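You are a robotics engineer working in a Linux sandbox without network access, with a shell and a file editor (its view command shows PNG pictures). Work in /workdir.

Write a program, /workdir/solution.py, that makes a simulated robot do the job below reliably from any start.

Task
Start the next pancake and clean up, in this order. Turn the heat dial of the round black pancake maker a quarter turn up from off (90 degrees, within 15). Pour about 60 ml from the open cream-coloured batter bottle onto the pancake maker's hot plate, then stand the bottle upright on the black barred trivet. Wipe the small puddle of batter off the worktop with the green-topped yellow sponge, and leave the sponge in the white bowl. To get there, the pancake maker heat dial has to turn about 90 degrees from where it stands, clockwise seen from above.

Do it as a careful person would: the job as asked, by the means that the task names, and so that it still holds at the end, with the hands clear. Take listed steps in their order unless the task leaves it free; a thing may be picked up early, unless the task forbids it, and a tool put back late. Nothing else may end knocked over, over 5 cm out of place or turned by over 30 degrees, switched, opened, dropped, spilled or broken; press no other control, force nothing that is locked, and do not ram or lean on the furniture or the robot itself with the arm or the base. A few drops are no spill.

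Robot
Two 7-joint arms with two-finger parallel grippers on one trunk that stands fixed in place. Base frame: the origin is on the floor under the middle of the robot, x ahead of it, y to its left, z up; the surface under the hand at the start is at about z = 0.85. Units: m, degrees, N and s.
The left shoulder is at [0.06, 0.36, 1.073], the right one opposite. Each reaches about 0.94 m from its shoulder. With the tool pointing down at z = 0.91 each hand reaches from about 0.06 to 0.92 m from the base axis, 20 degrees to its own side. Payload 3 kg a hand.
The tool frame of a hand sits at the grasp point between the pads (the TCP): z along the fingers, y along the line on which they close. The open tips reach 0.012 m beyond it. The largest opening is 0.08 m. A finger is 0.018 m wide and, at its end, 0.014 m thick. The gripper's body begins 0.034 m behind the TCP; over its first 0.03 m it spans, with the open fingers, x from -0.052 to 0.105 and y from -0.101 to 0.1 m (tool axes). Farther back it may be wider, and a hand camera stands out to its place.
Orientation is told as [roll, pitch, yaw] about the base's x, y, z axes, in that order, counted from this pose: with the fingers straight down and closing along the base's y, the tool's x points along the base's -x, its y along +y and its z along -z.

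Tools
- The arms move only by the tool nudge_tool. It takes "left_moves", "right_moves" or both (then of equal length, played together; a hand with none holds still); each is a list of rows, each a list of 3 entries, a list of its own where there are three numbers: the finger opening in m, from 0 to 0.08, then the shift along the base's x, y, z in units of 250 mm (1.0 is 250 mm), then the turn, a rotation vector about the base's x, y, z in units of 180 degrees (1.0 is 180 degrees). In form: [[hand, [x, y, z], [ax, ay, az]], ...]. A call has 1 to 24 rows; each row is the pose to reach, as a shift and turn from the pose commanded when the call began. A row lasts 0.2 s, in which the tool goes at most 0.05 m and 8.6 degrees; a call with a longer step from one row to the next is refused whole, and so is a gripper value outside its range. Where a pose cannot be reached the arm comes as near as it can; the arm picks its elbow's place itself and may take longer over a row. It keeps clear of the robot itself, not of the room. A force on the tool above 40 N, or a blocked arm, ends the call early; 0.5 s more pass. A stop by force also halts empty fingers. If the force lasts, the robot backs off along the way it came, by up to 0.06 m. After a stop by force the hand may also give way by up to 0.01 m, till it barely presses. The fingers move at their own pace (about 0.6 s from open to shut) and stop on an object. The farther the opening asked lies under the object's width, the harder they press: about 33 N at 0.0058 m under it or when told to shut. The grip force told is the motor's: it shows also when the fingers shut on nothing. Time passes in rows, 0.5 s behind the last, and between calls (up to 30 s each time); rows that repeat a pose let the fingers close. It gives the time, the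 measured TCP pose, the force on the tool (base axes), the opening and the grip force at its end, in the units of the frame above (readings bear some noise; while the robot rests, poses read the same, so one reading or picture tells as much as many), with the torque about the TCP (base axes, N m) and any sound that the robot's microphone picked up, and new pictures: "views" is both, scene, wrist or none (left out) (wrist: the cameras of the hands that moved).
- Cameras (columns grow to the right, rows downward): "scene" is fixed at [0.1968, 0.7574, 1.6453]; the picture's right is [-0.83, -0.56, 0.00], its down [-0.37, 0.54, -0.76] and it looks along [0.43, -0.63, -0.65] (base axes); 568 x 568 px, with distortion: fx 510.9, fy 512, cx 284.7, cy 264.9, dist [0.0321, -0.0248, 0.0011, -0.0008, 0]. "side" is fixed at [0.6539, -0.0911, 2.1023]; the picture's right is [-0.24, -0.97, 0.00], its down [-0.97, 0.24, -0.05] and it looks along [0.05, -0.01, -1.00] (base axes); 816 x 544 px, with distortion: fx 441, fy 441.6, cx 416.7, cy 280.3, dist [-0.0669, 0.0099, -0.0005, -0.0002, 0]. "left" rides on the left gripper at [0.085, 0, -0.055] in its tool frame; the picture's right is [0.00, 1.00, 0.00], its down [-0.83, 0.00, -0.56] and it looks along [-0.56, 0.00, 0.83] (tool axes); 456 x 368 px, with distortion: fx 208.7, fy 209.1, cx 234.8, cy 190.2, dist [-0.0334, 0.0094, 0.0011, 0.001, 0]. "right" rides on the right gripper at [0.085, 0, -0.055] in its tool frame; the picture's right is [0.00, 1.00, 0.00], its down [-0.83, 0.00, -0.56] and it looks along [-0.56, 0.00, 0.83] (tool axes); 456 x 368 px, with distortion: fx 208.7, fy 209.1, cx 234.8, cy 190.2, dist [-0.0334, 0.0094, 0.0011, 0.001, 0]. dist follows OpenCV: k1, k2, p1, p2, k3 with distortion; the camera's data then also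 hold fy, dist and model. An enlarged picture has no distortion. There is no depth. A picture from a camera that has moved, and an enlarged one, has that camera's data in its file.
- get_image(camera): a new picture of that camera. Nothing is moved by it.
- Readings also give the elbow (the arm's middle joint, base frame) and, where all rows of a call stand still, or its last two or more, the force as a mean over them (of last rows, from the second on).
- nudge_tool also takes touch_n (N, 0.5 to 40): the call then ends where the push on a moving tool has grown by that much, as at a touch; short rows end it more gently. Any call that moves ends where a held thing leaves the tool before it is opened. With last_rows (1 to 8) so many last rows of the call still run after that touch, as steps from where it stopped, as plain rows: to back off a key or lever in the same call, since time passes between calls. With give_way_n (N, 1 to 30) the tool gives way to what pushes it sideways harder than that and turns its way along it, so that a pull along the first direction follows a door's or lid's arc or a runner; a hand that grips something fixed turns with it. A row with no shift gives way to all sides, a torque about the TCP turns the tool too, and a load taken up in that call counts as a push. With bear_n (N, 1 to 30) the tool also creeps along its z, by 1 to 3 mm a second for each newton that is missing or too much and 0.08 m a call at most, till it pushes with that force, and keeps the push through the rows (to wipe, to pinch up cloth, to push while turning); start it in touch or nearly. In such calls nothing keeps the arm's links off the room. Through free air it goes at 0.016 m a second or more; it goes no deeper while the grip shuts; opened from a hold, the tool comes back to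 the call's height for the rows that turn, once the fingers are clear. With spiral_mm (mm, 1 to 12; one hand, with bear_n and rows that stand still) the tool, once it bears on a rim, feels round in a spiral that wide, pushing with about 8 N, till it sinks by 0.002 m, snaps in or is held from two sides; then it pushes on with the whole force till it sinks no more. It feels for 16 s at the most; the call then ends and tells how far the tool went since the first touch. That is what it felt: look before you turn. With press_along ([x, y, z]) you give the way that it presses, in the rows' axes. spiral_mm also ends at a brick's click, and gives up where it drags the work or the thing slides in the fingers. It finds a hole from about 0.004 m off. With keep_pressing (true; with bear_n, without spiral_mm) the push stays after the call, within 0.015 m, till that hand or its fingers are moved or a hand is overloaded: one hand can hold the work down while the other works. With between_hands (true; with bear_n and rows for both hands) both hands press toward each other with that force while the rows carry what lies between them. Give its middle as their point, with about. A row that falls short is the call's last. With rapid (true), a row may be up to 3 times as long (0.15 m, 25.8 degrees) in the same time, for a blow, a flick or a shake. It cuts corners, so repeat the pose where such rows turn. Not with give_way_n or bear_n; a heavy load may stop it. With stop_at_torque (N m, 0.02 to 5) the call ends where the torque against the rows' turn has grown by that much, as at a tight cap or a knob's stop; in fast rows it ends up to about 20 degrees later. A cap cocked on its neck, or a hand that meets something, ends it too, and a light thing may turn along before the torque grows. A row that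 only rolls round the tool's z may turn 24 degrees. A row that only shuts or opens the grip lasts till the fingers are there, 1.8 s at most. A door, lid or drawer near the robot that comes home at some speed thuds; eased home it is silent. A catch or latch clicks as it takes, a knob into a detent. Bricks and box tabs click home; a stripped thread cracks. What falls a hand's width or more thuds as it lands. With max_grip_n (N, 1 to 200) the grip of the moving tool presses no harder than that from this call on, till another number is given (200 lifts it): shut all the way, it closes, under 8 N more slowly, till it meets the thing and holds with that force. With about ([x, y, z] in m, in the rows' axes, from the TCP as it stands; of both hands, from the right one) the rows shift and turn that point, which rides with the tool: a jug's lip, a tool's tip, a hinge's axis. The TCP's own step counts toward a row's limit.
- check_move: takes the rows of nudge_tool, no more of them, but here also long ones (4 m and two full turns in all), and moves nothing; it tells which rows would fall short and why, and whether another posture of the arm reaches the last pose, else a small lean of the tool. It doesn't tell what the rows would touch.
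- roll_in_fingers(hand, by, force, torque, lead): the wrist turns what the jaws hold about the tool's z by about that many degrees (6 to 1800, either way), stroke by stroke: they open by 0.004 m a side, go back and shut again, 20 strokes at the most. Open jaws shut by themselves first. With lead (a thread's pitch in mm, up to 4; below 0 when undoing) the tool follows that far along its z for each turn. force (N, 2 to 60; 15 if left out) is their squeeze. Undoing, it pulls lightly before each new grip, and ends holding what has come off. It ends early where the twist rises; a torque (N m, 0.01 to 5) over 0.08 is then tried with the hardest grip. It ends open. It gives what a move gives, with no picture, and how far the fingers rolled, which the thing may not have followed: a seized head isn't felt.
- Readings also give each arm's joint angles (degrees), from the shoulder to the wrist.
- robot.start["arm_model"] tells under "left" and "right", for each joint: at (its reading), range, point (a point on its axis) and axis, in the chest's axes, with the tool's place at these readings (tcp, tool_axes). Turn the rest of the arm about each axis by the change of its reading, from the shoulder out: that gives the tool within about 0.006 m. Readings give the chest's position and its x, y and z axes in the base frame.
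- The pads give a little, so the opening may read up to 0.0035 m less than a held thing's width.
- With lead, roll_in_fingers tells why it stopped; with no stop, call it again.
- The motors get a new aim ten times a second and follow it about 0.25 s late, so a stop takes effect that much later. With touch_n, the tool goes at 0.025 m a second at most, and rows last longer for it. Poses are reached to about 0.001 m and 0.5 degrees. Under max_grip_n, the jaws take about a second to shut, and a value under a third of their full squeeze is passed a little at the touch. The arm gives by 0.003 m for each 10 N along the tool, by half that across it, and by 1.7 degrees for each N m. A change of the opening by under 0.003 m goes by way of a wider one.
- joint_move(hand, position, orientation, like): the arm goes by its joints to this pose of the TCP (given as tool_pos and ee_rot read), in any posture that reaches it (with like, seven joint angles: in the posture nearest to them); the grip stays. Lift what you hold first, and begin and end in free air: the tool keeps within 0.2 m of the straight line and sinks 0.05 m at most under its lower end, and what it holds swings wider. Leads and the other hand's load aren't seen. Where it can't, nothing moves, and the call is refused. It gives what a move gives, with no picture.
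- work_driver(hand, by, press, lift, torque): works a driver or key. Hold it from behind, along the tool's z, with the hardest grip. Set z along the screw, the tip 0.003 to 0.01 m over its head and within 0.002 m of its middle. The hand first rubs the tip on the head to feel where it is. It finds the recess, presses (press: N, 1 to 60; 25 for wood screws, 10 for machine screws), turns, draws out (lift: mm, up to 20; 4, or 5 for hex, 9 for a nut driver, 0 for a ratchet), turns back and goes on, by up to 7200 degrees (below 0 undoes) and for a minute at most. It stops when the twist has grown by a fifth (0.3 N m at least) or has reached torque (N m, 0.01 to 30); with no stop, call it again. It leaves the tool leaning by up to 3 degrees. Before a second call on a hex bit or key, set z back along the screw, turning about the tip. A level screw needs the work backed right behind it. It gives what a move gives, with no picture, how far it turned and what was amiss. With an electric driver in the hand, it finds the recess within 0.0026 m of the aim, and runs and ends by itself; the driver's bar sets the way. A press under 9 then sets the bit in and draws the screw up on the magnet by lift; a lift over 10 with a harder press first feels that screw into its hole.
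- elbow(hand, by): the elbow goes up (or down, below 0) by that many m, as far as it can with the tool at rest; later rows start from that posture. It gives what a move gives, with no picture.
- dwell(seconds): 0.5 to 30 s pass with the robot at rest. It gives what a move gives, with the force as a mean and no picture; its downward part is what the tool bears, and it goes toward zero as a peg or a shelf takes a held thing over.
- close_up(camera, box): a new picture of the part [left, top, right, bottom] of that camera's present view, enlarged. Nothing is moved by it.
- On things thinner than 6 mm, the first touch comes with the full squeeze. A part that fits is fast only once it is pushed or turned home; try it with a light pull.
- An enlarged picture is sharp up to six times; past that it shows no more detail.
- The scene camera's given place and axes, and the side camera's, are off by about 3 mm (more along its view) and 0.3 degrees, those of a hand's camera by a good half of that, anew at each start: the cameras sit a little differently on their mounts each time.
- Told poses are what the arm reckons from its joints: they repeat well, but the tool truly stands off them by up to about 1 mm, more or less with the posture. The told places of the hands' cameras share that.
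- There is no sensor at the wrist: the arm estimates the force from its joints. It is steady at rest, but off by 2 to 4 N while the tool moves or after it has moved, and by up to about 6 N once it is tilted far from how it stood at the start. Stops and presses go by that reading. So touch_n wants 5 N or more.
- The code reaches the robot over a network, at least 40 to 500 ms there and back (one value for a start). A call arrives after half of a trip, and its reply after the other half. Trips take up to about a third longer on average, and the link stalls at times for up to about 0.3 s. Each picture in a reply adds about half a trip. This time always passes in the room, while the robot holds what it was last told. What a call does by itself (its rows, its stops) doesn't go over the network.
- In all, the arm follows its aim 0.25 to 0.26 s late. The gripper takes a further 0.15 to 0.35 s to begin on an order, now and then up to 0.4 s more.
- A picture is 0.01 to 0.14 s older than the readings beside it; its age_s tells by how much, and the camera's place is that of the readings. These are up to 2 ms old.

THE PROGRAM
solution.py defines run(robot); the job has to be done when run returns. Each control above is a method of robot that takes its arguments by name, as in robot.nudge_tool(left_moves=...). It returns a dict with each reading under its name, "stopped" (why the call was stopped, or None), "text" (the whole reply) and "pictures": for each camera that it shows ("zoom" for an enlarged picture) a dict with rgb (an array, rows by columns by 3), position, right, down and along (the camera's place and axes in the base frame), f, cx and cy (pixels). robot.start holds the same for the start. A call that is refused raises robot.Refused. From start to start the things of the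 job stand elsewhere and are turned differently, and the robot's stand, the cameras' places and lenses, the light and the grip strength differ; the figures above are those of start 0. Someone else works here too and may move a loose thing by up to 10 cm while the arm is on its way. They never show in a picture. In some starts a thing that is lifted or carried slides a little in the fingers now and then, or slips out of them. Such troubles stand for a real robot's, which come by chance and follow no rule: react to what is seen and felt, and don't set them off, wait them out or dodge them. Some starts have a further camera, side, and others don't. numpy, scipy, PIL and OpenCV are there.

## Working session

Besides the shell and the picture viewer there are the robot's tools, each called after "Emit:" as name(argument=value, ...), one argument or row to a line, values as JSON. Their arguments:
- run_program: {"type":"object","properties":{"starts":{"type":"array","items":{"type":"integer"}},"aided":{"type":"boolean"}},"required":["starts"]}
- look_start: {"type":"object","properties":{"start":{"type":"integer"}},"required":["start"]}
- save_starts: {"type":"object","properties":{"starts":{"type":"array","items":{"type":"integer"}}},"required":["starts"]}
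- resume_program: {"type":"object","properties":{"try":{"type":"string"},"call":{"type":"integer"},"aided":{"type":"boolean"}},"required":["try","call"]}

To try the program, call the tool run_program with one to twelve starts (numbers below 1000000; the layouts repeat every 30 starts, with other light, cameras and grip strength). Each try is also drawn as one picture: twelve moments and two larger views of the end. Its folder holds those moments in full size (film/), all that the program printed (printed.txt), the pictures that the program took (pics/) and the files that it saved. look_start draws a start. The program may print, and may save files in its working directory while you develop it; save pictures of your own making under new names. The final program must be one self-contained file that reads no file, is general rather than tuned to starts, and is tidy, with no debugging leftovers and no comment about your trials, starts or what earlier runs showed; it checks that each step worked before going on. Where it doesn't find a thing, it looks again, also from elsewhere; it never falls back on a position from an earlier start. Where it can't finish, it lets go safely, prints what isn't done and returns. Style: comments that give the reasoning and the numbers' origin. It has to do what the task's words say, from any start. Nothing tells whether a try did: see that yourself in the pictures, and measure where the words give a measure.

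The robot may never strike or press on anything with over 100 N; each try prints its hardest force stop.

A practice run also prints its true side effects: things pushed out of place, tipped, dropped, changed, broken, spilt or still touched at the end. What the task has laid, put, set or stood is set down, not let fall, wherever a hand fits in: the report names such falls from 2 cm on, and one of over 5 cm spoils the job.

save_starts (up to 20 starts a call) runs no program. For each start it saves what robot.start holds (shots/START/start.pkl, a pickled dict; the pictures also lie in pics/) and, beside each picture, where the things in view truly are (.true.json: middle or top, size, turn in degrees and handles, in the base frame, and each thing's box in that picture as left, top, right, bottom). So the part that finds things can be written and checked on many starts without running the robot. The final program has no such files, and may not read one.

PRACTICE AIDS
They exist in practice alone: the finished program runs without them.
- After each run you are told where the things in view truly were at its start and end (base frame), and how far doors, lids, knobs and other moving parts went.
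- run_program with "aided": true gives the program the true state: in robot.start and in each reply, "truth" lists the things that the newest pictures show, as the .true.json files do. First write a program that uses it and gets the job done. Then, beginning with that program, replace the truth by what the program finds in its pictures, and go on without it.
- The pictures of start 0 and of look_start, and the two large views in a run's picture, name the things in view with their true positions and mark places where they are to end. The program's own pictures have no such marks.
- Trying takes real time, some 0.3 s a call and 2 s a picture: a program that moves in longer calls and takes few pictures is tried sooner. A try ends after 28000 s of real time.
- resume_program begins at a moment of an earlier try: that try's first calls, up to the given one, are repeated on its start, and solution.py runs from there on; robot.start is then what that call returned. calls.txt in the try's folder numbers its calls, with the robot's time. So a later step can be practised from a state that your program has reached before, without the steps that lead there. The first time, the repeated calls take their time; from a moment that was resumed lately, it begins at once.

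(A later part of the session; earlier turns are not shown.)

View /tmp/brown_041.png

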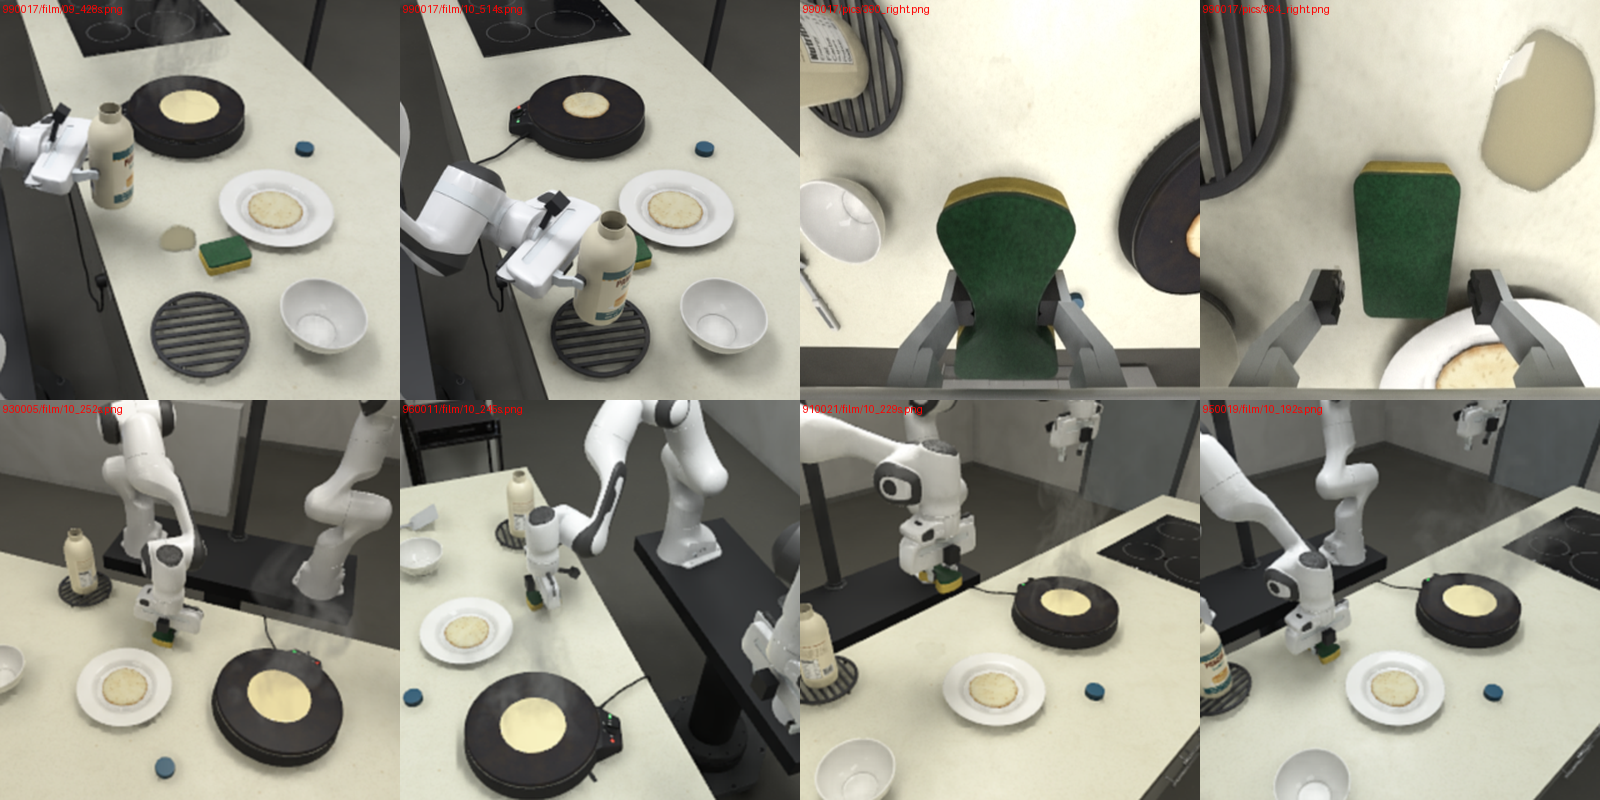

